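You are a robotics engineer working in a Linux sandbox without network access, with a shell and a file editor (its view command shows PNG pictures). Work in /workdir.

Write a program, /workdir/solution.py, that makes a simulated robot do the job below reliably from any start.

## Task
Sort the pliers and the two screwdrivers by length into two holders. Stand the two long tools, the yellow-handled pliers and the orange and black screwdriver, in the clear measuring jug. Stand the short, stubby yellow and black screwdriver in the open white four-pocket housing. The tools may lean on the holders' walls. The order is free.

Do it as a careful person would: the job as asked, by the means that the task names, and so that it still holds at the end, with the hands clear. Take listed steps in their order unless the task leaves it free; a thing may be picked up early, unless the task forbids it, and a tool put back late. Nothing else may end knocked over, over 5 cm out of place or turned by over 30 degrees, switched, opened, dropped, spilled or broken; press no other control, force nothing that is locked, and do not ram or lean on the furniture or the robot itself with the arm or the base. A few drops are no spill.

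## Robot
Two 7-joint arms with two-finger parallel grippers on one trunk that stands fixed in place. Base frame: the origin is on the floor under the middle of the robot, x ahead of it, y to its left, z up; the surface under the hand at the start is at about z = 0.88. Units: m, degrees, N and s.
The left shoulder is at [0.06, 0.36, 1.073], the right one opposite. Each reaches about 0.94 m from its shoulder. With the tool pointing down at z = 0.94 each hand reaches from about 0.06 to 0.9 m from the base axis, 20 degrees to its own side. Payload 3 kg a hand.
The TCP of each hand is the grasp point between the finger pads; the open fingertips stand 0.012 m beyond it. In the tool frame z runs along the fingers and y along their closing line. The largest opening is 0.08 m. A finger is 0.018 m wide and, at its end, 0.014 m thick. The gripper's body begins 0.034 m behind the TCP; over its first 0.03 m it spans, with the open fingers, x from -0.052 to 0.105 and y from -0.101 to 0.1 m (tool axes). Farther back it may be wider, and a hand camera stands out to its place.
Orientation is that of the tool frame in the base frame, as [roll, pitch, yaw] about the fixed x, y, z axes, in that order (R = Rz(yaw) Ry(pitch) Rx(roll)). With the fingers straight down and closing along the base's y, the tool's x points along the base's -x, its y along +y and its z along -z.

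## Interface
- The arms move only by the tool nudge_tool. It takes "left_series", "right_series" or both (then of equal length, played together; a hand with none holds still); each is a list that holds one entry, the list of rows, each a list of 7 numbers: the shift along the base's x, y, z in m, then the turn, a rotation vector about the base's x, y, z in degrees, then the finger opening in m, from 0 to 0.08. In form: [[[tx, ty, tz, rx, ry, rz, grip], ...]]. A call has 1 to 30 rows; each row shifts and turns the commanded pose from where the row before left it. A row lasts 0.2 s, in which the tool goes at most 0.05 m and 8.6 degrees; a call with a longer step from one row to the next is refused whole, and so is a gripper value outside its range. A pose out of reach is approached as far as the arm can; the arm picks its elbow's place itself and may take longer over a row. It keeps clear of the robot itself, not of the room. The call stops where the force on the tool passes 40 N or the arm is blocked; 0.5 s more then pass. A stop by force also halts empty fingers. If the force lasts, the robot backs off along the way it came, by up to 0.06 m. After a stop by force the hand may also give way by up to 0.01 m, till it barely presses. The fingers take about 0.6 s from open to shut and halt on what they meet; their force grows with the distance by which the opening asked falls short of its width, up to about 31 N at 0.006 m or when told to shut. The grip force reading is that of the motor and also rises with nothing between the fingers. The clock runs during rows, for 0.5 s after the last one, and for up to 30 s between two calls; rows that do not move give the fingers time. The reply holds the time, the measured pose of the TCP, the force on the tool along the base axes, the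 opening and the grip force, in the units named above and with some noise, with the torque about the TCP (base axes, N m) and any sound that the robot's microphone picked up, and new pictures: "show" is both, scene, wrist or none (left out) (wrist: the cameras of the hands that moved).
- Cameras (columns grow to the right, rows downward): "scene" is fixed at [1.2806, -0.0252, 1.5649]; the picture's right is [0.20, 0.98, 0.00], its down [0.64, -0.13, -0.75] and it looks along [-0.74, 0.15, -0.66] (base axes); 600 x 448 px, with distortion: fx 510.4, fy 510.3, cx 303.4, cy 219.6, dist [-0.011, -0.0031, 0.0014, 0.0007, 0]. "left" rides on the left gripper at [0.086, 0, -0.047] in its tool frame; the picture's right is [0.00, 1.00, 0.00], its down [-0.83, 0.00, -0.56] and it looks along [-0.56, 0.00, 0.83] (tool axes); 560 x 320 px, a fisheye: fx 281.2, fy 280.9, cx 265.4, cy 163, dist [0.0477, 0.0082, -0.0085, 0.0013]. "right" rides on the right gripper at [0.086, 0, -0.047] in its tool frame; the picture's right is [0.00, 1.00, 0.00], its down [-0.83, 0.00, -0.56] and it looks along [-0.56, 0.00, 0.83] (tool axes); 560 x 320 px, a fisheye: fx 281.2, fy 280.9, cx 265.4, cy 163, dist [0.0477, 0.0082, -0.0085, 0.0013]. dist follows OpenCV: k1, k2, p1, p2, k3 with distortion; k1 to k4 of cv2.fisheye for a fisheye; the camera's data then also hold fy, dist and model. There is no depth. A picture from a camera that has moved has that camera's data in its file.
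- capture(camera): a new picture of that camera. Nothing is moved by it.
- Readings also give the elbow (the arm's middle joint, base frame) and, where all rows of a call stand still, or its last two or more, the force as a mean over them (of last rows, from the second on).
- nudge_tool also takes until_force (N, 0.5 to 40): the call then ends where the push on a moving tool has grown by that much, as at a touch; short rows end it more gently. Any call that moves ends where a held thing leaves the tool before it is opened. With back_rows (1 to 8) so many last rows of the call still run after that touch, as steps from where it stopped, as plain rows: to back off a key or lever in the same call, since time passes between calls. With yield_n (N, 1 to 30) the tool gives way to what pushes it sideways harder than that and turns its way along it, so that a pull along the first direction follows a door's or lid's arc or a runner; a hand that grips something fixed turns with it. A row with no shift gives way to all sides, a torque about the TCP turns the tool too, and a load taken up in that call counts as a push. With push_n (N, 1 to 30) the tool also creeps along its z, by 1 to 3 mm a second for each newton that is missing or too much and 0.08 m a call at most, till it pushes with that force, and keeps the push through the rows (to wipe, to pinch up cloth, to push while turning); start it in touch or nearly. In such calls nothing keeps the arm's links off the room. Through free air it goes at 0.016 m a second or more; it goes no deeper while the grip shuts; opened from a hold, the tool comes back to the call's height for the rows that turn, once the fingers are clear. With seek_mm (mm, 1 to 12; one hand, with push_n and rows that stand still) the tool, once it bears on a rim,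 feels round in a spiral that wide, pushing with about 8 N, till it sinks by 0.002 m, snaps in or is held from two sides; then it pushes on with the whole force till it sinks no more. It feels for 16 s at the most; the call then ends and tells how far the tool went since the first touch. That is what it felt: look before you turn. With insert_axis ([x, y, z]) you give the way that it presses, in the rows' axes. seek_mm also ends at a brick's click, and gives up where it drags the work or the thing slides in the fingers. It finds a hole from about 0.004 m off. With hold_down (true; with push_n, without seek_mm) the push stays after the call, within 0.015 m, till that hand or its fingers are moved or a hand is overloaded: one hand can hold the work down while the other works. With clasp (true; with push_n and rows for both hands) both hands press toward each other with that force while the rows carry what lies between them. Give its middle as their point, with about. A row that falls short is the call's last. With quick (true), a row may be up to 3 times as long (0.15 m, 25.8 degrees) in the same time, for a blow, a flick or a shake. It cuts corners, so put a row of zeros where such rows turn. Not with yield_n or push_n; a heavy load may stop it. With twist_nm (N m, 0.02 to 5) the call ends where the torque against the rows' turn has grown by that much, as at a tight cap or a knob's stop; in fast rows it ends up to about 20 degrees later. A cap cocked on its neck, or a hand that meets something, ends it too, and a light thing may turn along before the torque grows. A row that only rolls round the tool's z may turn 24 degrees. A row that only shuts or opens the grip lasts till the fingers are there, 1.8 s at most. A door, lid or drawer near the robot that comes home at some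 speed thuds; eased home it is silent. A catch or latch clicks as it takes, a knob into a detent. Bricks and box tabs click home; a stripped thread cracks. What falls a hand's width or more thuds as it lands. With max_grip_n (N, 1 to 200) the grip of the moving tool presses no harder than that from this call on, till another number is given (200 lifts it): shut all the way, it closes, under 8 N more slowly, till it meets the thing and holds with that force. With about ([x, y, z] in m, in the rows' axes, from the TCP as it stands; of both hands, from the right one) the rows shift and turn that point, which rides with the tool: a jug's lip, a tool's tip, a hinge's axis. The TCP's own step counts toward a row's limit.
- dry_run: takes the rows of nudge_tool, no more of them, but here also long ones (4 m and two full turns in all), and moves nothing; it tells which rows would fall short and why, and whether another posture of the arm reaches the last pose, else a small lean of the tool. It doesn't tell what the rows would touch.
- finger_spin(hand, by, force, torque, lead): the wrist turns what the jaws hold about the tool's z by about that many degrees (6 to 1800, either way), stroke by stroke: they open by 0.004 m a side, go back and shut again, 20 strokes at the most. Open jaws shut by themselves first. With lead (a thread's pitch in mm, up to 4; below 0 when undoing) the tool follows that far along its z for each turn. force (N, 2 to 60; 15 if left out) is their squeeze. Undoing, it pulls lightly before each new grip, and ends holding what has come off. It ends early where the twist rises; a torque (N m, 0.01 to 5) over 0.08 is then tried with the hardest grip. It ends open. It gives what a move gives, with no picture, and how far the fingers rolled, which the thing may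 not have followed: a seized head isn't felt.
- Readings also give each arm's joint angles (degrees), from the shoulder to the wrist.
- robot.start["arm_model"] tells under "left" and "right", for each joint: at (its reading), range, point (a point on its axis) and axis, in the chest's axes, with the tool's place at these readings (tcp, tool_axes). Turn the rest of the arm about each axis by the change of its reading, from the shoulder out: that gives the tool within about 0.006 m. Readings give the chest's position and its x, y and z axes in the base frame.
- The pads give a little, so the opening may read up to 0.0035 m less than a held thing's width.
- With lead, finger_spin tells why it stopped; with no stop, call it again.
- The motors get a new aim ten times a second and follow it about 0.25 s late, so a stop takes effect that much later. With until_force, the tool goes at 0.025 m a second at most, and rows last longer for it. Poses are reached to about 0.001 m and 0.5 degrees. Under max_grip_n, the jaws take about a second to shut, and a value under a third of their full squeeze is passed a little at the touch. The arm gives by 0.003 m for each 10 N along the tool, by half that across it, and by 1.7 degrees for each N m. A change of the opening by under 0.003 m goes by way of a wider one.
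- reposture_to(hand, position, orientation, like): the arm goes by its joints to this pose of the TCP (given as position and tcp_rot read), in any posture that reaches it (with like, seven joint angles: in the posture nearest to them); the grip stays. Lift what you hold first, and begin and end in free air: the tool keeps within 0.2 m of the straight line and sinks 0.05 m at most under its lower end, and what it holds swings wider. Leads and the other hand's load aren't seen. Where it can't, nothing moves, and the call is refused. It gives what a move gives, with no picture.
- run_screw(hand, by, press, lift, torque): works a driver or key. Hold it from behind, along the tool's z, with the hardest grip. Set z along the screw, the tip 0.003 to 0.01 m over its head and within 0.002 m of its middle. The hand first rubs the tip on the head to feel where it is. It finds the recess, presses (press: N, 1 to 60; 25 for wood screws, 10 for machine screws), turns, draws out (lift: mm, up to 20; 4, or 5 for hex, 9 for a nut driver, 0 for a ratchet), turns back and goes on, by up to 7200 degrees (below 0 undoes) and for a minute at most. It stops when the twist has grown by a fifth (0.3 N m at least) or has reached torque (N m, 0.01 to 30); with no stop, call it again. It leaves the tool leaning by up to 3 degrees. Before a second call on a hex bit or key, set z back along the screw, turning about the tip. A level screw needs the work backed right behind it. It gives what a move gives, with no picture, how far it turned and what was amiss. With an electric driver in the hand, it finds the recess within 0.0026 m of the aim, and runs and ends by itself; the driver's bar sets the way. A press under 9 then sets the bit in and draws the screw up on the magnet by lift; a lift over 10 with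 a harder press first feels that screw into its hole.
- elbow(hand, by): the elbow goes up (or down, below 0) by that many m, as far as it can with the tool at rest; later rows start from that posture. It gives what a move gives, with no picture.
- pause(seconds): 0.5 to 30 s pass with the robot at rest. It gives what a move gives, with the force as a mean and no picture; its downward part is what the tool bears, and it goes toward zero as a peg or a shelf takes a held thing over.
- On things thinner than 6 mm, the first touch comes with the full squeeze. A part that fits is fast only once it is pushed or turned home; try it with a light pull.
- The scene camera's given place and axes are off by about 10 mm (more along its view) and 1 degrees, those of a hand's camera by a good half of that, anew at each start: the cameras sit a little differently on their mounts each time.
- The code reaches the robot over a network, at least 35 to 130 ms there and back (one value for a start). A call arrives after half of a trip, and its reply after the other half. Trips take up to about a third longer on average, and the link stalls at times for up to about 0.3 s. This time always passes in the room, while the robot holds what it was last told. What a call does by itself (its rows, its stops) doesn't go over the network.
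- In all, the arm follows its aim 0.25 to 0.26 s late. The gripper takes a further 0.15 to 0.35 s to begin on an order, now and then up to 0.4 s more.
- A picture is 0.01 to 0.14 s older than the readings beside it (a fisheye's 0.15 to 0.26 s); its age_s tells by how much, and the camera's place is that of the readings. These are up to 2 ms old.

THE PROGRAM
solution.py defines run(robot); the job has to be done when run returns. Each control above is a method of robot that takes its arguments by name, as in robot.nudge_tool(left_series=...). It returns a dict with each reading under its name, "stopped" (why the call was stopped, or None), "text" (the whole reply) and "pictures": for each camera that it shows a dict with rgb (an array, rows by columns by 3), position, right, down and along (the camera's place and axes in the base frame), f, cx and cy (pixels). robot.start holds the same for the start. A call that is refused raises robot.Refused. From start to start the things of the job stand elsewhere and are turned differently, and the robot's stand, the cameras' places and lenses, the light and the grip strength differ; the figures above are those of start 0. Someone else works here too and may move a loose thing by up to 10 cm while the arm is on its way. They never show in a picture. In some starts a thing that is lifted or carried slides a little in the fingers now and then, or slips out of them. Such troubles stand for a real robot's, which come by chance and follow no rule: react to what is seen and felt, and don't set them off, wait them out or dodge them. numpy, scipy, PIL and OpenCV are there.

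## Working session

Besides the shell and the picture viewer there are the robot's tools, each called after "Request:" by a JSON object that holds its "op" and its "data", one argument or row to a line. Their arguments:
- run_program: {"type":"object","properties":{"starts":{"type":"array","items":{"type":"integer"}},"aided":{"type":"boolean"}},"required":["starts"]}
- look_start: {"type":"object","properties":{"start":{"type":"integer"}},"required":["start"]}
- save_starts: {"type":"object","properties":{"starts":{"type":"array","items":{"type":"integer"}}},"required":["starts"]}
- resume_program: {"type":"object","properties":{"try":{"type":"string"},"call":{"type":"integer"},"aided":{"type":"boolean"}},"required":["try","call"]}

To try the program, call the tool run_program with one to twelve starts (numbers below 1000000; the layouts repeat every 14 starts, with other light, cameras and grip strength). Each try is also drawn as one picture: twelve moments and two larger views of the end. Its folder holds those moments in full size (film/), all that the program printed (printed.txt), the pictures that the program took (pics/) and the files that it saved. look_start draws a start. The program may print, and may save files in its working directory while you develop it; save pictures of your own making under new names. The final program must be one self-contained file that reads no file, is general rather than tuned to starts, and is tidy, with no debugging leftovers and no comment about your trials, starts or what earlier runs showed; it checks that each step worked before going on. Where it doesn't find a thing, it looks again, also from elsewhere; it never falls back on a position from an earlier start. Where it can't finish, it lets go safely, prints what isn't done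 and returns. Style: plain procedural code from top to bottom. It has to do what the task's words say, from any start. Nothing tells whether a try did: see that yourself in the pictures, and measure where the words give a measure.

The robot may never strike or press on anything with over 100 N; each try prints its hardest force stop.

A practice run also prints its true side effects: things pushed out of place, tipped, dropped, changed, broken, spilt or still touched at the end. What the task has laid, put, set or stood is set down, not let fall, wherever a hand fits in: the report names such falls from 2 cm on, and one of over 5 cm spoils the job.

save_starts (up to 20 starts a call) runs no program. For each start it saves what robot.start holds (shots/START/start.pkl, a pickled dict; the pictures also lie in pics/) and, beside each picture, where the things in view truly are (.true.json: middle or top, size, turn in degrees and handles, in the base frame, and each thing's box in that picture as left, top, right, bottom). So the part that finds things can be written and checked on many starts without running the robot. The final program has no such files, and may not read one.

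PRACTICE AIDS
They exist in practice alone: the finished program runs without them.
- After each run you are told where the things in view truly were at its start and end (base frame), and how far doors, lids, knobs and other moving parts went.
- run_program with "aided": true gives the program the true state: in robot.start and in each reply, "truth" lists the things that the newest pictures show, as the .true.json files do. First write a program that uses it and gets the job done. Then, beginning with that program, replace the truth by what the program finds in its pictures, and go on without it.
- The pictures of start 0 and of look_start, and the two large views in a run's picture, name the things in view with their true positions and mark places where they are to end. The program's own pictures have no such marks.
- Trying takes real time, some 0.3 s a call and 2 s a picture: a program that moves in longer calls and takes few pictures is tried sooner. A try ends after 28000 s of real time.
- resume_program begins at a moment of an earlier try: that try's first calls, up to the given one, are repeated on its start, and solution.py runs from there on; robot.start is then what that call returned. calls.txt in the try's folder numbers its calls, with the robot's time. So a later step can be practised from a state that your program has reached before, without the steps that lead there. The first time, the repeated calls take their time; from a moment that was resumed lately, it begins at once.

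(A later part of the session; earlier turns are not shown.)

Request:
{"op": "run_program", "data": {
  "starts": [162,163,164,165,166,167,168,169,170,171,172,173],
  "aided": false
}}

```text
start 162: the program ran to its end; ended at 371 s after 232 calls; force stops 0; side effects: none; picture: runs/050_start162/film.png
truly, at the start (base frame, m): pliers middle [0.66, -0.362, 0.888], turned -134.0 degrees; jug top [0.72, 0.092, 0.884], turned 107.0 degrees; cross screwdriver middle [0.57, 0.288, 0.895], turned 0.0 degrees; stubby screwdriver middle [0.566, -0.013, 0.896], turned -150.0 degrees; housing top [0.847, -0.108, 0.884], turned -14.0 degrees; knurled terminal nut middle [0.804, 0.25, 0.946], turned -87.0 degrees; measuring jug middle [0.716, 0.106, 0.952], turned 107.0 degrees; knurled terminal nut middle [0.796, 0.39, 0.946], turned -87.0 degrees; battery module middle [0.8, 0.32, 0.913], turned -87.0 degrees; knurled terminal nut middle [0.865, -0.24, 0.946], turned -94.0 degrees; knurled terminal nut middle [0.855, -0.379, 0.946], turned -94.0 degrees; reset button middle [1.018, 0.237, 1.044], slid to -0.0 (shut 0.0, open 0.003); battery module middle [0.86, -0.31, 0.913], turned -94.0 degrees; module housing middle [0.847, -0.108, 0.905], turned -14.0 degrees; test range dial middle [0.97, 0.295, 0.93], turned to 0.0 degrees (shut 0.0, open 90.0); probe switch middle [0.97, 0.215, 0.93], turned to 0.0 degrees (shut 0.0, open 90.0)
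truly, at the end (base frame, m): pliers middle [0.741, 0.11, 0.968], turned -144.0 degrees; jug top [0.72, 0.092, 0.884], turned 108.0 degrees; cross screwdriver middle [0.693, 0.085, 0.984], turned 50.0 degrees; stubby screwdriver middle [0.77, -0.091, 0.931], turned 175.0 degrees; housing top [0.847, -0.108, 0.884], turned -14.0 degrees
truly, parts that move: reset button slides from 0 (shut) to 3 (open) mm: -0 at the start, -0 to -0 on the way, -0 at the end; test range dial turns from 0 (shut) to 90 (open) degrees: 0 at the start, 0 to 0 on the way, 0 at the end; probe switch turns from 0 (shut) to 90 (open) degrees: 0 at the start, 0 to 0 on the way, 0 at the end; emergency stop button slides from 0 (shut) to 8 (open) mm: 0 at the start, 0 to 0 on the way, 0 at the end; test button slides from 0 (shut) to 3 (open) mm: -0 at the start, -0 to -0 on the way, -0 at the end; tester power switch turns from 0 (shut) to 90 (open) degrees: 90 at the start, 90 to 90 on the way, 90 at the end; right clamp arm turns from 0 (shut) to 85 (open) degrees: 0 at the start, 0 to 0 on the way, 0 at the end; air shut-off valve turns from 0 (shut) to 90 (open) degrees: 90 at the start, 90 to 90 on the way, 90 at the end
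Done: stand the stubby screwdriver in the housing.
Done: stand the pliers in the jug.
Done: stand the long screwdriver in the jug.

start 163: the program ran to its end; ended at 413 s after 252 calls; force stops 0; side effects: none; picture: runs/050_start163/film.png
truly, at the start (base frame, m): pliers middle [0.602, -0.236, 0.888], turned 7.0 degrees; jug top [0.839, 0.152, 0.884], turned 92.0 degrees; cross screwdriver middle [0.474, 0.242, 0.895], turned 77.0 degrees; stubby screwdriver middle [0.502, -0.07, 0.896], turned 47.0 degrees; housing top [0.739, -0.04, 0.884], turned -152.0 degrees; knurled terminal nut middle [0.754, 0.3, 0.946], turned -87.0 degrees; battery module middle [0.75, 0.37, 0.913], turned -87.0 degrees; knurled terminal nut middle [0.746, 0.44, 0.946], turned -87.0 degrees; knurled terminal nut middle [0.805, -0.33, 0.946], turned -94.0 degrees; knurled terminal nut middle [0.815, -0.19, 0.946], turned -94.0 degrees; measuring jug middle [0.838, 0.167, 0.952], turned 92.0 degrees; battery module middle [0.81, -0.26, 0.913], turned -94.0 degrees; module housing middle [0.739, -0.04, 0.905], turned -152.0 degrees; sponge middle [0.75, -0.475, 0.896]
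truly, at the end (base frame, m): pliers middle [0.863, 0.153, 0.966], turned -152.0 degrees; jug top [0.839, 0.152, 0.884], turned 92.0 degrees; cross screwdriver middle [0.81, 0.164, 0.984], turned -64.0 degrees; stubby screwdriver middle [0.671, -0.073, 0.931], turned 179.0 degrees; housing top [0.739, -0.04, 0.884], turned -152.0 degrees
truly, parts that move: emergency stop button slides from 0 (shut) to 8 (open) mm: 0 at the start, 0 to 0 on the way, 0 at the end; test button slides from 0 (shut) to 3 (open) mm: -0 at the start, -0 to -0 on the way, -0 at the end; reset button slides from 0 (shut) to 3 (open) mm: -0 at the start, -0 to -0 on the way, -0 at the end; probe switch turns from 0 (shut) to 90 (open) degrees: 0 at the start, 0 to 0 on the way, 0 at the end; test range dial turns from 0 (shut) to 90 (open) degrees: 0 at the start, 0 to 0 on the way, 0 at the end; tester power switch turns from 0 (shut) to 90 (open) degrees: 90 at the start, 90 to 90 on the way, 90 at the end; charge start button slides from 0 (shut) to 3 (open) mm: -0 at the start, -0 to -0 on the way, -0 at the end; test probe slides from 0 (shut) to 35 (open) mm: -0 at the start, -0 to -0 on the way, -0 at the end
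Not seen where expected: the stubby screwdriver.
Done: stand the stubby screwdriver in the housing.
Done: stand the pliers in the jug.
Done: stand the long screwdriver in the jug.

start 164: the program ran to its end; ended at 369 s after 237 calls; force stops 0; side effects: none; picture: runs/050_start164/film.png
truly, at the start (base frame, m): pliers middle [0.561, -0.112, 0.888], turned -60.0 degrees; jug top [0.641, 0.124, 0.884], turned -84.0 degrees; cross screwdriver middle [0.589, 0.338, 0.895], turned 146.0 degrees; stubby screwdriver middle [0.492, 0.118, 0.896], turned -115.0 degrees; housing top [0.85, 0.072, 0.884], turned -79.0 degrees; measuring jug middle [0.642, 0.109, 0.952], turned -84.0 degrees; knurled terminal nut middle [0.815, -0.19, 0.946], turned -94.0 degrees; knurled terminal nut middle [0.754, 0.3, 0.946], turned -87.0 degrees; knurled terminal nut middle [0.805, -0.33, 0.946], turned -94.0 degrees; battery module middle [0.81, -0.26, 0.913], turned -94.0 degrees; knurled terminal nut middle [0.746, 0.44, 0.946], turned -87.0 degrees; battery module middle [0.75, 0.37, 0.913], turned -87.0 degrees
truly, at the end (base frame, m): pliers middle [0.645, 0.14, 0.963], turned -130.0 degrees; jug top [0.64, 0.132, 0.884], turned -80.0 degrees; cross screwdriver middle [0.657, 0.142, 0.977], turned -134.0 degrees; stubby screwdriver middle [0.86, -0.002, 0.931], turned -155.0 degrees; housing top [0.85, 0.072, 0.884], turned -79.0 degrees
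truly, parts that move: emergency stop button slides from 0 (shut) to 8 (open) mm: 0 at the start, 0 to 0 on the way, 0 at the end; test button slides from 0 (shut) to 3 (open) mm: -0 at the start, -0 to -0 on the way, -0 at the end; reset button slides from 0 (shut) to 3 (open) mm: -0 at the start, -0 to -0 on the way, -0 at the end; probe switch turns from 0 (shut) to 90 (open) degrees: 0 at the start, 0 to 0 on the way, 0 at the end; test range dial turns from 0 (shut) to 90 (open) degrees: 0 at the start, 0 to 0 on the way, 0 at the end; tester power switch turns from 0 (shut) to 90 (open) degrees: 90 at the start, 90 to 90 on the way, 90 at the end; air shut-off valve turns from 0 (shut) to 90 (open) degrees: 90 at the start, 90 to 90 on the way, 90 at the end; charge start button slides from 0 (shut) to 3 (open) mm: -0 at the start, -0 to -0 on the way, -0 at the end
Done: stand the stubby screwdriver in the housing.
Done: stand the pliers in the jug.
Done: stand the long screwdriver in the jug.

start 165: the program ran to its end; ended at 369 s after 228 calls; force stops 0; side effects: none; picture: runs/050_start165/film.png
truly, at the start (base frame, m): pliers middle [0.613, -0.321, 0.888], turned 7.0 degrees; jug top [0.77, 0.15, 0.884], turned 90.0 degrees; cross screwdriver middle [0.554, 0.278, 0.895], turned 106.0 degrees; stubby screwdriver middle [0.573, -0.026, 0.896], turned 62.0 degrees; housing top [0.745, -0.025, 0.884], turned -156.0 degrees; knurled terminal nut middle [0.804, 0.3, 0.946], turned -87.0 degrees; measuring jug middle [0.77, 0.165, 0.952], turned 90.0 degrees; knurled terminal nut middle [0.796, 0.44, 0.946], turned -87.0 degrees; battery module middle [0.8, 0.37, 0.913], turned -87.0 degrees; module housing middle [0.745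, -0.025, 0.905], turned -156.0 degrees; knurled terminal nut middle [0.865, -0.19, 0.946], turned -94.0 degrees; probe switch middle [0.97, 0.265, 0.93], turned to 0.0 degrees (shut 0.0, open 90.0); reset button middle [1.018, 0.287, 1.044], slid to -0.0 (shut 0.0, open 0.003); test range dial middle [0.97, 0.345, 0.93], turned to 0.0 degrees (shut 0.0, open 90.0); knurled terminal nut middle [0.855, -0.329, 0.946], turned -94.0 degrees; test button middle [0.976, 0.207, 0.93], slid to -0.0 (shut 0.0, open 0.003)
truly, at the end (base frame, m): pliers middle [0.75, 0.145, 0.965], turned 30.0 degrees; jug top [0.77, 0.15, 0.884], turned 90.0 degrees; cross screwdriver middle [0.781, 0.177, 0.985], turned -153.0 degrees; stubby screwdriver middle [0.811, 0.004, 0.931], turned -115.0 degrees; housing top [0.745, -0.025, 0.884], turned -156.0 degrees
truly, parts that move: probe switch turns from 0 (shut) to 90 (open) degrees: 0 at the start, 0 to 0 on the way, 0 at the end; reset button slides from 0 (shut) to 3 (open) mm: -0 at the start, -0 to -0 on the way, -0 at the end; test range dial turns from 0 (shut) to 90 (open) degrees: 0 at the start, 0 to 0 on the way, 0 at the end; test button slides from 0 (shut) to 3 (open) mm: -0 at the start, -0 to -0 on the way, -0 at the end; emergency stop button slides from 0 (shut) to 8 (open) mm: 0 at the start, 0 to 0 on the way, 0 at the end; tester power switch turns from 0 (shut) to 90 (open) degrees: 90 at the start, 90 to 90 on the way, 90 at the end; right clamp arm turns from 0 (shut) to 85 (open) degrees: 0 at the start, 0 to 0 on the way, 0 at the end; air shut-off valve turns from 0 (shut) to 90 (open) degrees: 90 at the start, 90 to 90 on the way, 90 at the end
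Done: stand the stubby screwdriver in the housing.
Done: stand the pliers in the jug.
Done: stand the long screwdriver in the jug.

start 166: the program ran to its end; ended at 350 s after 224 calls; force stops 0; side effects: none; picture: runs/050_start166/film.png
truly, at the start (base frame, m): pliers middle [0.68, -0.234, 0.888], turned 172.0 degrees; jug top [0.81, 0.178, 0.884], turned 3.0 degrees; cross screwdriver middle [0.549, 0.184, 0.895], turned -148.0 degrees; stubby screwdriver middle [0.59, 0.049, 0.896], turned -41.0 degrees; housing top [0.732, -0.033, 0.884], turned 74.0 degrees; module housing middle [0.732, -0.033, 0.905], turned 74.0 degrees; knurled terminal nut middle [0.855, -0.279, 0.946], turned -94.0 degrees; knurled terminal nut middle [0.865, -0.14, 0.946], turned -94.0 degrees; measuring jug middle [0.825, 0.179, 0.952], turned 3.0 degrees; knurled terminal nut middle [0.804, 0.35, 0.946], turned -87.0 degrees; battery module middle [0.86, -0.21, 0.913], turned -94.0 degrees; sponge middle [0.8, -0.425, 0.896]; battery module middle [0.8, 0.42, 0.913], turned -87.0 degrees; knurled terminal nut middle [0.796, 0.49, 0.946], turned -87.0 degrees
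truly, at the end (base frame, m): pliers middle [0.818, 0.2, 0.967], turned -147.0 degrees; jug top [0.81, 0.178, 0.884], turned 3.0 degrees; cross screwdriver middle [0.796, 0.157, 0.983], turned 111.0 degrees; stubby screwdriver middle [0.709, -0.1, 0.931], turned 112.0 degrees; housing top [0.732, -0.033, 0.884], turned 74.0 degrees
truly, parts that move: emergency stop button slides from 0 (shut) to 8 (open) mm: 0 at the start, 0 to 0 on the way, 0 at the end; reset button slides from 0 (shut) to 3 (open) mm: -0 at the start, -0 to -0 on the way, -0 at the end; test button slides from 0 (shut) to 3 (open) mm: -0 at the start, -0 to -0 on the way, -0 at the end; probe switch turns from 0 (shut) to 90 (open) degrees: 0 at the start, 0 to 0 on the way, 0 at the end; test range dial turns from 0 (shut) to 90 (open) degrees: 0 at the start, 0 to 0 on the way, 0 at the end; tester power switch turns from 0 (shut) to 90 (open) degrees: 90 at the start, 90 to 90 on the way, 90 at the end; right clamp arm turns from 0 (shut) to 85 (open) degrees: 0 at the start, 0 to 0 on the way, 0 at the end; sprung test pins slides from 0 (shut) to 8 (open) mm: -0 at the start, -0 to -0 on the way, -0 at the end
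Done: stand the stubby screwdriver in the housing.
Done: stand the pliers in the jug.
Done: stand the long screwdriver in the jug.

start 167: the program ran to its end; ended at 373 s after 241 calls; force stops 0; side effects: none; picture: runs/050_start167/film.png
truly, at the start (base frame, m): pliers middle [0.648, -0.145, 0.888], turned 79.0 degrees; jug top [0.889, 0.148, 0.884], turned -14.0 degrees; cross screwdriver middle [0.646, 0.358, 0.895], turned -101.0 degrees; stubby screwdriver middle [0.604, 0.182, 0.896], turned 48.0 degrees; housing top [0.75, -0.07, 0.884], turned 90.0 degrees; module housing middle [0.75, -0.07, 0.905], turned 90.0 degrees; knurled terminal nut middle [0.796, 0.44, 0.946], turned -87.0 degrees; knurled terminal nut middle [0.804, 0.3, 0.946], turned -87.0 degrees; battery module middle [0.8, 0.37, 0.913], turned -87.0 degrees; knurled terminal nut middle [0.865, -0.19, 0.946], turned -94.0 degrees; battery module middle [0.86, -0.26, 0.913], turned -94.0 degrees
truly, at the end (base frame, m): pliers middle [0.89, 0.169, 0.965], turned -46.0 degrees; jug top [0.888, 0.149, 0.884], turned -13.0 degrees; cross screwdriver middle [0.86, 0.156, 0.976], turned -9.0 degrees; stubby screwdriver middle [0.748, -0.139, 0.931], turned 125.0 degrees; housing top [0.75, -0.07, 0.884], turned 90.0 degrees
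truly, parts that move: test button slides from 0 (shut) to 3 (open) mm: -0 at the start, -0 to -0 on the way, -0 at the end; emergency stop button slides from 0 (shut) to 8 (open) mm: 0 at the start, 0 to 0 on the way, 0 at the end; reset button slides from 0 (shut) to 3 (open) mm: -0 at the start, -0 to -0 on the way, -0 at the end; probe switch turns from 0 (shut) to 90 (open) degrees: 0 at the start, 0 to 0 on the way, 0 at the end; test range dial turns from 0 (shut) to 90 (open) degrees: 0 at the start, 0 to 0 on the way, 0 at the end; tester power switch turns from 0 (shut) to 90 (open) degrees: 90 at the start, 90 to 90 on the way, 90 at the end; right clamp arm turns from 0 (shut) to 85 (open) degrees: 0 at the start, 0 to 0 on the way, 0 at the end; sprung test pins slides from 0 (shut) to 8 (open) mm: -0 at the start, -0 to -0 on the way, -0 at the end
Done: stand the stubby screwdriver in the housing.
Done: stand the pliers in the jug.
Done: stand the long screwdriver in the jug.

start 168: the program ran to its end; ended at 366 s after 229 calls; force stops 0; side effects: none; picture: runs/050_start168/film.png
truly, at the start (base frame, m): pliers middle [0.649, -0.206, 0.888], turned -163.0 degrees; jug top [0.705, 0.215, 0.884], turned -63.0 degrees; cross screwdriver middle [0.639, 0.454, 0.895], turned 136.0 degrees; stubby screwdriver middle [0.529, 0.132, 0.896], turned -35.0 degrees; housing top [0.789, 0.041, 0.884], turned 178.0 degrees; knurled terminal nut middle [0.855, -0.279, 0.946], turned -94.0 degrees; knurled terminal nut middle [0.865, -0.14, 0.946], turned -94.0 degrees; battery module middle [0.86, -0.21, 0.913], turned -94.0 degrees; measuring jug middle [0.712, 0.202, 0.952], turned -63.0 degrees; sponge middle [0.8, -0.425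, 0.896]; module housing middle [0.789, 0.041, 0.905], turned 178.0 degrees; knurled terminal nut middle [0.804, 0.35, 0.946], turned -87.0 degrees; hex key middle [0.93, -0.41, 0.882], turned 110.0 degrees
truly, at the end (base frame, m): pliers middle [0.711, 0.24, 0.967], turned -134.0 degrees; jug top [0.705, 0.215, 0.884], turned -64.0 degrees; cross screwdriver middle [0.671, 0.207, 0.984], turned -36.0 degrees; stubby screwdriver middle [0.71, 0.041, 0.931], turned -162.0 degrees; housing top [0.789, 0.041, 0.884], turned 178.0 degrees
truly, parts that move: emergency stop button slides from 0 (shut) to 8 (open) mm: 0 at the start, 0 to 0 on the way, 0 at the end; reset button slides from 0 (shut) to 3 (open) mm: -0 at the start, -0 to -0 on the way, -0 at the end; test button slides from 0 (shut) to 3 (open) mm: -0 at the start, -0 to -0 on the way, -0 at the end; probe switch turns from 0 (shut) to 90 (open) degrees: 0 at the start, 0 to 0 on the way, 0 at the end; test range dial turns from 0 (shut) to 90 (open) degrees: 0 at the start, 0 to 0 on the way, 0 at the end; tester power switch turns from 0 (shut) to 90 (open) degrees: 90 at the start, 90 to 90 on the way, 90 at the end; charge start button slides from 0 (shut) to 3 (open) mm: -0 at the start, -0 to -0 on the way, -0 at the end; charge mode dial turns from 0 (shut) to 90 (open) degrees: 0 at the start, 0 to 0 on the way, 0 at the end
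Done: stand the stubby screwdriver in the housing.
Done: stand the pliers in the jug.
Done: stand the long screwdriver in the jug.

start 169: the program ran to its end; ended at 539 s after 324 calls; force stops 0; side effects: none; picture: runs/050_start169/film.png
truly, at the start (base frame, m): pliers middle [0.565, -0.123, 0.888], turned -110.0 degrees; jug top [0.77, 0.1, 0.884], turned 90.0 degrees; cross screwdriver middle [0.575, 0.291, 0.895], turned -3.0 degrees; stubby screwdriver middle [0.556, 0.12, 0.896], turned -29.0 degrees; housing top [0.742, -0.088, 0.884], turned 127.0 degrees; knurled terminal nut middle [0.804, 0.25, 0.946], turned -87.0 degrees; knurled terminal nut middle [0.796, 0.39, 0.946], turned -87.0 degrees; battery module middle [0.8, 0.32, 0.913], turned -87.0 degrees; measuring jug middle [0.77, 0.115, 0.952], turned 90.0 degrees; module housing middle [0.742, -0.088, 0.905], turned 127.0 degrees; knurled terminal nut middle [0.865, -0.24, 0.946], turned -94.0 degrees; test range dial middle [0.97, 0.295, 0.93], turned to 0.0 degrees (shut 0.0, open 90.0); knurled terminal nut middle [0.855, -0.38, 0.946], turned -94.0 degrees; tester power switch middle [0.97, 0.375, 0.93], turned to 90.0 degrees (shut 0.0, open 90.0); probe switch middle [0.97, 0.215, 0.93], turned to 0.0 degrees (shut 0.0, open 90.0); battery module middle [0.86, -0.31, 0.913], turned -94.0 degrees
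truly, at the end (base frame, m): pliers middle [0.79, 0.12, 0.968], turned -98.0 degrees; jug top [0.77, 0.1, 0.884], turned 90.0 degrees; cross screwdriver middle [0.744, 0.118, 0.983], turned -11.0 degrees; stubby screwdriver middle [0.694, -0.031, 0.931], turned -136.0 degrees; housing top [0.742, -0.088, 0.884], turned 127.0 degrees
truly, parts that move: test range dial turns from 0 (shut) to 90 (open) degrees: 0 at the start, 0 to 0 on the way, 0 at the end; tester power switch turns from 0 (shut) to 90 (open) degrees: 90 at the start, 90 to 90 on the way, 90 at the end; probe switch turns from 0 (shut) to 90 (open) degrees: 0 at the start, 0 to 0 on the way, 0 at the end; emergency stop button slides from 0 (shut) to 8 (open) mm: 0 at the start, 0 to 0 on the way, 0 at the end; test button slides from 0 (shut) to 3 (open) mm: -0 at the start, -0 to -0 on the way, -0 at the end; reset button slides from 0 (shut) to 3 (open) mm: -0 at the start, -0 to -0 on the way, -0 at the end
Slipped out of the left hand: the stubby screwdriver.
Slipped out of the left hand: the stubby screwdriver.
Done: stand the stubby screwdriver in the housing.
Done: stand the pliers in the jug.
Done: stand the long screwdriver in the jug.

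start 170: the program ran to its end; ended at 380 s after 234 calls; force stops 0; side effects: none; picture: runs/050_start170/film.png
truly, at the start (base frame, m): pliers middle [0.688, -0.216, 0.888], turned -114.0 degrees; jug top [0.82, 0.1, 0.884], turned 90.0 degrees; cross screwdriver middle [0.61, 0.308, 0.895], turned 104.0 degrees; stubby screwdriver middle [0.663, 0.149, 0.896], turned -17.0 degrees; housing top [0.915, -0.06, 0.884], turned -167.0 degrees; knurled terminal nut middle [0.915, -0.24, 0.946], turned -94.0 degrees; measuring jug middle [0.82, 0.115, 0.952], turned 90.0 degrees; knurled terminal nut middle [0.854, 0.25, 0.946], turned -87.0 degrees; knurled terminal nut middle [0.905, -0.379, 0.946], turned -94.0 degrees; battery module middle [0.91, -0.31, 0.913], turned -94.0 degrees; knurled terminal nut middle [0.846, 0.39, 0.946], turned -87.0 degrees; battery module middle [0.85, 0.32, 0.913], turned -87.0 degrees; module housing middle [0.915, -0.06, 0.905], turned -167.0 degrees
truly, at the end (base frame, m): pliers middle [0.8, 0.1, 0.965], turned 16.0 degrees; jug top [0.82, 0.101, 0.884], turned 90.0 degrees; cross screwdriver middle [0.83, 0.103, 0.972], turned 164.0 degrees; stubby screwdriver middle [0.84, -0.08, 0.931], turned -145.0 degrees; housing top [0.915, -0.06, 0.884], turned -167.0 degrees
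truly, parts that move: test button slides from 0 (shut) to 3 (open) mm: -0 at the start, -0 to -0 on the way, -0 at the end; reset button slides from 0 (shut) to 3 (open) mm: -0 at the start, -0 to -0 on the way, -0 at the end; emergency stop button slides from 0 (shut) to 8 (open) mm: 0 at the start, 0 to 0 on the way, 0 at the end; probe switch turns from 0 (shut) to 90 (open) degrees: 0 at the start, 0 to 0 on the way, 0 at the end; test range dial turns from 0 (shut) to 90 (open) degrees: 0 at the start, 0 to 0 on the way, 0 at the end; tester power switch turns from 0 (shut) to 90 (open) degrees: 90 at the start, 90 to 90 on the way, 90 at the end; right clamp arm turns from 0 (shut) to 85 (open) degrees: 0 at the start, 0 to 0 on the way, 0 at the end; air shut-off valve turns from 0 (shut) to 90 (open) degrees: 90 at the start, 90 to 90 on the way, 90 at the end
Done: stand the stubby screwdriver in the housing.
Done: stand the pliers in the jug.
Done: stand the long screwdriver in the jug.

start 171: the program ran to its end; ended at 988 s after 560 calls; force stops 0; side effects: none; picture: runs/050_start171/film.png
truly, at the start (base frame, m): pliers middle [0.666, -0.25, 0.888], turned 145.0 degrees; jug top [0.936, 0.188, 0.884], turned 154.0 degrees; cross screwdriver middle [0.674, 0.38, 0.895], turned -10.0 degrees; stubby screwdriver middle [0.644, 0.157, 0.896], turned 19.0 degrees; housing top [0.829, 0.032, 0.884], turned 177.0 degrees; knurled terminal nut middle [0.854, 0.35, 0.946], turned -87.0 degrees; battery module middle [0.85, 0.42, 0.913], turned -87.0 degrees; knurled terminal nut middle [0.846, 0.49, 0.946], turned -87.0 degrees
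truly, at the end (base frame, m): pliers middle [0.915, 0.194, 0.966], turned 15.0 degrees; jug top [0.936, 0.189, 0.884], turned 154.0 degrees; cross screwdriver middle [0.934, 0.205, 0.972], turned -20.0 degrees; stubby screwdriver middle [0.751, 0.033, 0.931], turned -161.0 degrees; housing top [0.829, 0.032, 0.884], turned 177.0 degrees
truly, parts that move: emergency stop button slides from 0 (shut) to 8 (open) mm: 0 at the start, 0 to 0 on the way, 0 at the end; reset button slides from 0 (shut) to 3 (open) mm: -0 at the start, -0 to -0 on the way, -0 at the end; test button slides from 0 (shut) to 3 (open) mm: -0 at the start, -0 to -0 on the way, -0 at the end; probe switch turns from 0 (shut) to 90 (open) degrees: 0 at the start, 0 to 0 on the way, 0 at the end; test range dial turns from 0 (shut) to 90 (open) degrees: 0 at the start, 0 to 0 on the way, 0 at the end; tester power switch turns from 0 (shut) to 90 (open) degrees: 90 at the start, 90 to 90 on the way, 90 at the end; right clamp arm turns from 0 (shut) to 85 (open) degrees: 0 at the start, 0 to 0 on the way, 0 at the end; sprung test pins slides from 0 (shut) to 8 (open) mm: -0 at the start, -0 to -0 on the way, -0 at the end
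Not seen where expected: the stubby screwdriver.
Slipped out of the right hand: the pliers.
Slipped out of the left hand: the pliers.
Slipped out of the left hand: the pliers.
Slipped out of the right hand: the pliers.
Slipped out of the left hand: the pliers.
Slipped out of the left hand: the pliers.
Done: stand the stubby screwdriver in the housing.
Done: stand the pliers in the jug.
Done: stand the long screwdriver in the jug.

start 172: the program ran to its end; ended at 331 s after 212 calls; force stops 0; side effects: none; picture: runs/050_start172/film.png
truly, at the start (base frame, m): pliers middle [0.618, -0.169, 0.888], turned 90.0 degrees; jug top [0.765, 0.124, 0.884], turned 42.0 degrees; cross screwdriver middle [0.577, 0.367, 0.895], turned -24.0 degrees; stubby screwdriver middle [0.566, 0.041, 0.896], turned 176.0 degrees; housing top [0.735, -0.104, 0.884], turned -72.0 degrees; knurled terminal nut middle [0.804, 0.35, 0.946], turned -87.0 degrees; knurled terminal nut middle [0.796, 0.49, 0.946], turned -87.0 degrees; battery module middle [0.8, 0.42, 0.913], turned -87.0 degrees; measuring jug middle [0.776, 0.134, 0.952], turned 42.0 degrees; module housing middle [0.735, -0.104, 0.905], turned -72.0 degrees; knurled terminal nut middle [0.855, -0.279, 0.946], turned -94.0 degrees; knurled terminal nut middle [0.865, -0.14, 0.946], turned -94.0 degrees; battery module middle [0.86, -0.21, 0.913], turned -94.0 degrees; probe switch middle [0.97, 0.315, 0.93], turned to 0.0 degrees (shut 0.0, open 90.0); test range dial middle [0.97, 0.395, 0.93], turned to 0.0 degrees (shut 0.0, open 90.0); sponge middle [0.8, -0.425, 0.896]
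truly, at the end (base frame, m): pliers middle [0.749, 0.133, 0.965], turned -41.0 degrees; jug top [0.764, 0.124, 0.884], turned 42.0 degrees; cross screwdriver middle [0.789, 0.135, 0.984], turned -175.0 degrees; stubby screwdriver middle [0.712, -0.038, 0.931], turned -119.0 degrees; housing top [0.735, -0.104, 0.884], turned -72.0 degrees
truly, parts that move: probe switch turns from 0 (shut) to 90 (open) degrees: 0 at the start, 0 to 0 on the way, 0 at the end; test range dial turns from 0 (shut) to 90 (open) degrees: 0 at the start, 0 to 0 on the way, 0 at the end; reset button slides from 0 (shut) to 3 (open) mm: -0 at the start, -0 to -0 on the way, -0 at the end; emergency stop button slides from 0 (shut) to 8 (open) mm: 0 at the start, 0 to 0 on the way, 0 at the end; test button slides from 0 (shut) to 3 (open) mm: -0 at the start, -0 to -0 on the way, -0 at the end; tester power switch turns from 0 (shut) to 90 (open) degrees: 90 at the start, 90 to 90 on the way, 90 at the end; right clamp arm turns from 0 (shut) to 85 (open) degrees: 0 at the start, 0 to 0 on the way, 0 at the end; air shut-off valve turns from 0 (shut) to 90 (open) degrees: 90 at the start, 90 to 90 on the way, 90 at the end
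Done: stand the stubby screwdriver in the housing.
Done: stand the pliers in the jug.
Done: stand the long screwdriver in the jug.

start 173: the program ran to its end; ended at 438 s after 276 calls; force stops 0; side effects: none; picture: runs/050_start173/film.png
truly, at the start (base frame, m): pliers middle [0.508, -0.065, 0.888], turned -130.0 degrees; jug top [0.678, 0.129, 0.884], turned -4.0 degrees; cross screwdriver middle [0.545, 0.419, 0.895], turned -8.0 degrees; stubby screwdriver middle [0.468, 0.146, 0.896], turned -12.0 degrees; housing top [0.755, -0.005, 0.884], turned -176.0 degrees; knurled terminal nut middle [0.754, 0.3, 0.946], turned -87.0 degrees; knurled terminal nut middle [0.746, 0.44, 0.946], turned -87.0 degrees; measuring jug middle [0.693, 0.128, 0.952], turned -4.0 degrees; battery module middle [0.75, 0.37, 0.913], turned -87.0 degrees; module housing middle [0.755, -0.005, 0.905], turned -176.0 degrees; knurled terminal nut middle [0.815, -0.19, 0.946], turned -94.0 degrees; battery module middle [0.81, -0.26, 0.913], turned -94.0 degrees; knurled terminal nut middle [0.805, -0.33, 0.946], turned -94.0 degrees
truly, at the end (base frame, m): pliers middle [0.681, 0.108, 0.966], turned 81.0 degrees; jug top [0.678, 0.129, 0.884], turned -3.0 degrees; cross screwdriver middle [0.657, 0.143, 0.971], turned 20.0 degrees; stubby screwdriver middle [0.678, -0.013, 0.931], turned -149.0 degrees; housing top [0.755, -0.005, 0.884], turned -176.0 degrees
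truly, parts that move: emergency stop button slides from 0 (shut) to 8 (open) mm: 0 at the start, 0 to 0 on the way, 0 at the end; test button slides from 0 (shut) to 3 (open) mm: -0 at the start, -0 to -0 on the way, -0 at the end; reset button slides from 0 (shut) to 3 (open) mm: -0 at the start, -0 to -0 on the way, -0 at the end; probe switch turns from 0 (shut) to 90 (open) degrees: 0 at the start, 0 to 0 on the way, 0 at the end; test range dial turns from 0 (shut) to 90 (open) degrees: 0 at the start, 0 to 0 on the way, 0 at the end; tester power switch turns from 0 (shut) to 90 (open) degrees: 90 at the start, 90 to 90 on the way, 90 at the end; charge start button slides from 0 (shut) to 3 (open) mm: -0 at the start, -0 to -0 on the way, -0 at the end; test probe slides from 0 (shut) to 35 (open) mm: -0 at the start, -0 to -0 on the way, -0 at the end
Done: stand the stubby screwdriver in the housing.
Done: stand the pliers in the jug.
Done: stand the long screwdriver in the jug.
```

View /workdir/runs/050_start171/film.png

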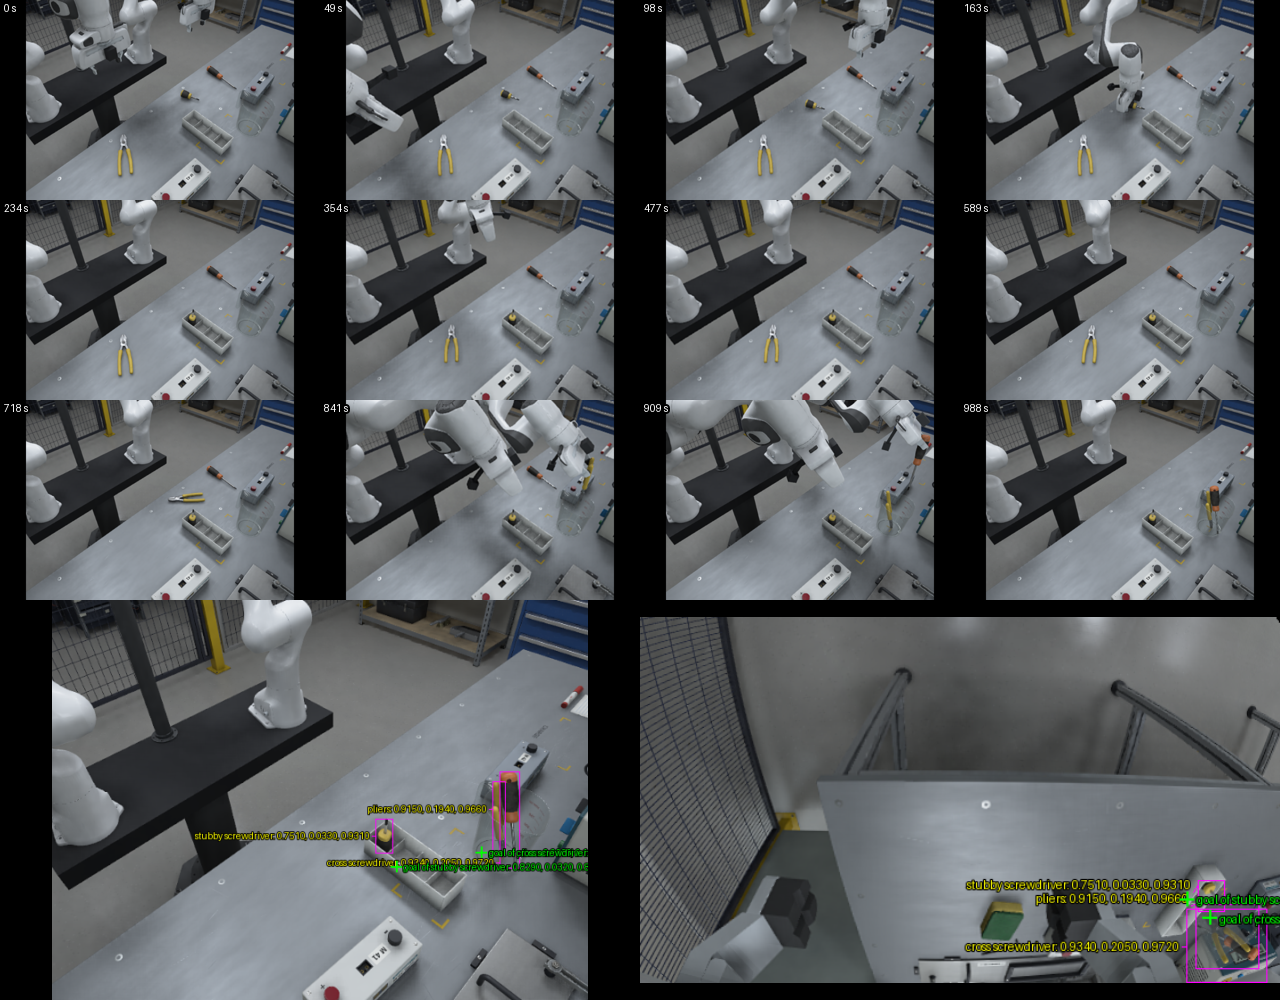

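View /workdir/runs/050_start164/film.png

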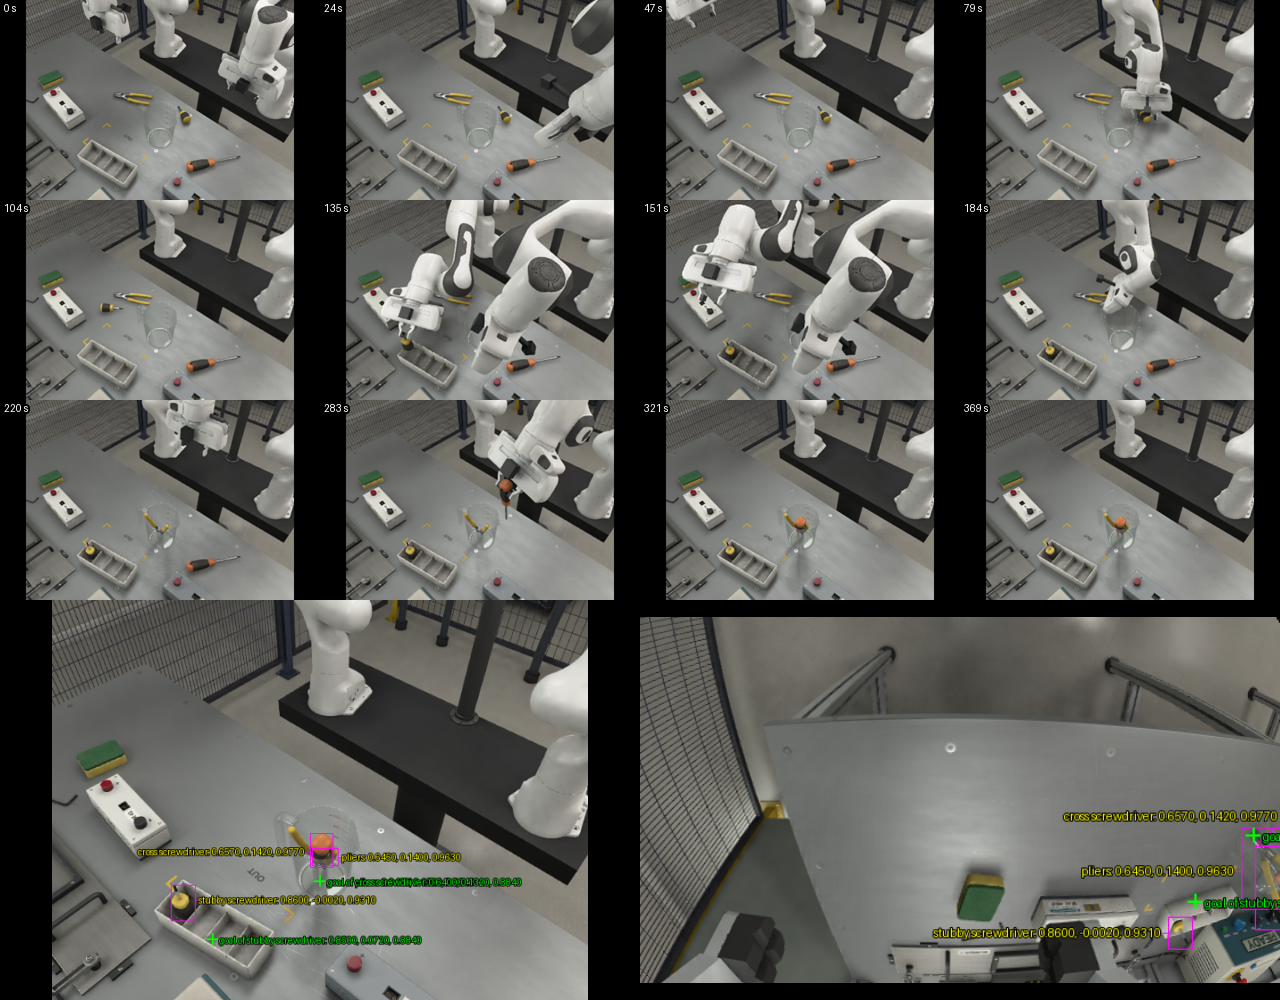

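```bash
cd /workdir && ls runs/050_start171 && head -c 1500 runs/050_start171/calls.txt
```

```text
calls.txt
film
film.png
pics
printed.txt
solution.py
1 0.1 s dry_run
2 2.9 s nudge_tool
3 3.0 s dry_run
4 6.3 s nudge_tool
5 9.8 s nudge_tool
6 9.8 s capture
7 12.3 s nudge_tool
8 12.4 s capture
9 14.9 s nudge_tool
10 15.0 s capture
11 18.4 s nudge_tool
12 18.5 s capture
13 23.1 s nudge_tool
14 24.7 s nudge_tool
15 24.8 s capture
16 28.2 s nudge_tool
17 28.3 s capture
18 28.4 s dry_run
19 30.4 s nudge_tool
20 34.0 s nudge_tool
21 34.1 s capture
22 36.5 s nudge_tool
23 36.6 s capture
24 39.0 s nudge_tool
25 39.1 s capture
26 42.5 s nudge_tool
27 42.6 s capture
28 47.2 s nudge_tool
29 48.8 s nudge_tool
30 48.9 s capture
31 52.1 s nudge_tool
32 52.2 s capture
33 52.3 s dry_run
34 54.3 s nudge_tool
35 54.4 s capture
36 67.6 s dry_run
37 67.7 s dry_run
38 67.8 s dry_run
39 68.1 s dry_run
40 68.2 s dry_run
41 73.2 s nudge_tool
42 75.8 s nudge_tool
43 75.9 s capture
44 80.1 s nudge_tool
45 81.7 s nudge_tool
46 81.8 s capture
47 81.9 s dry_run
48 86.5 s nudge_tool
49 89.3 s nudge_tool
50 92.8 s nudge_tool
51 92.9 s capture
52 95.3 s nudge_tool
53 95.4 s capture
54 98.0 s nudge_tool
55 98.1 s capture
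56 101.5 s nudge_tool
57 101.6 s capture
58 106.2 s nudge_tool
59 107.8 s nudge_tool
60 107.9 s capture
61 111.1 s nudge_tool
62 111.2 s capture
63 111.3 s dry_run
64 113.3 s nudge_tool
65 116.9 s nudge_tool
66 116.9 s capture
67 119.4 s nudge_tool
68 119.5 s capture
69 121.9 s nudge_tool
70 122.0 s capture
71 125.4 s nudge_tool
72 125.5 s capture
73 130.1 s nudge_tool
74 131.7 s nudge_tool
75 131.8 s capture
76 135.2 s nudge_tool
77 135.3 
```

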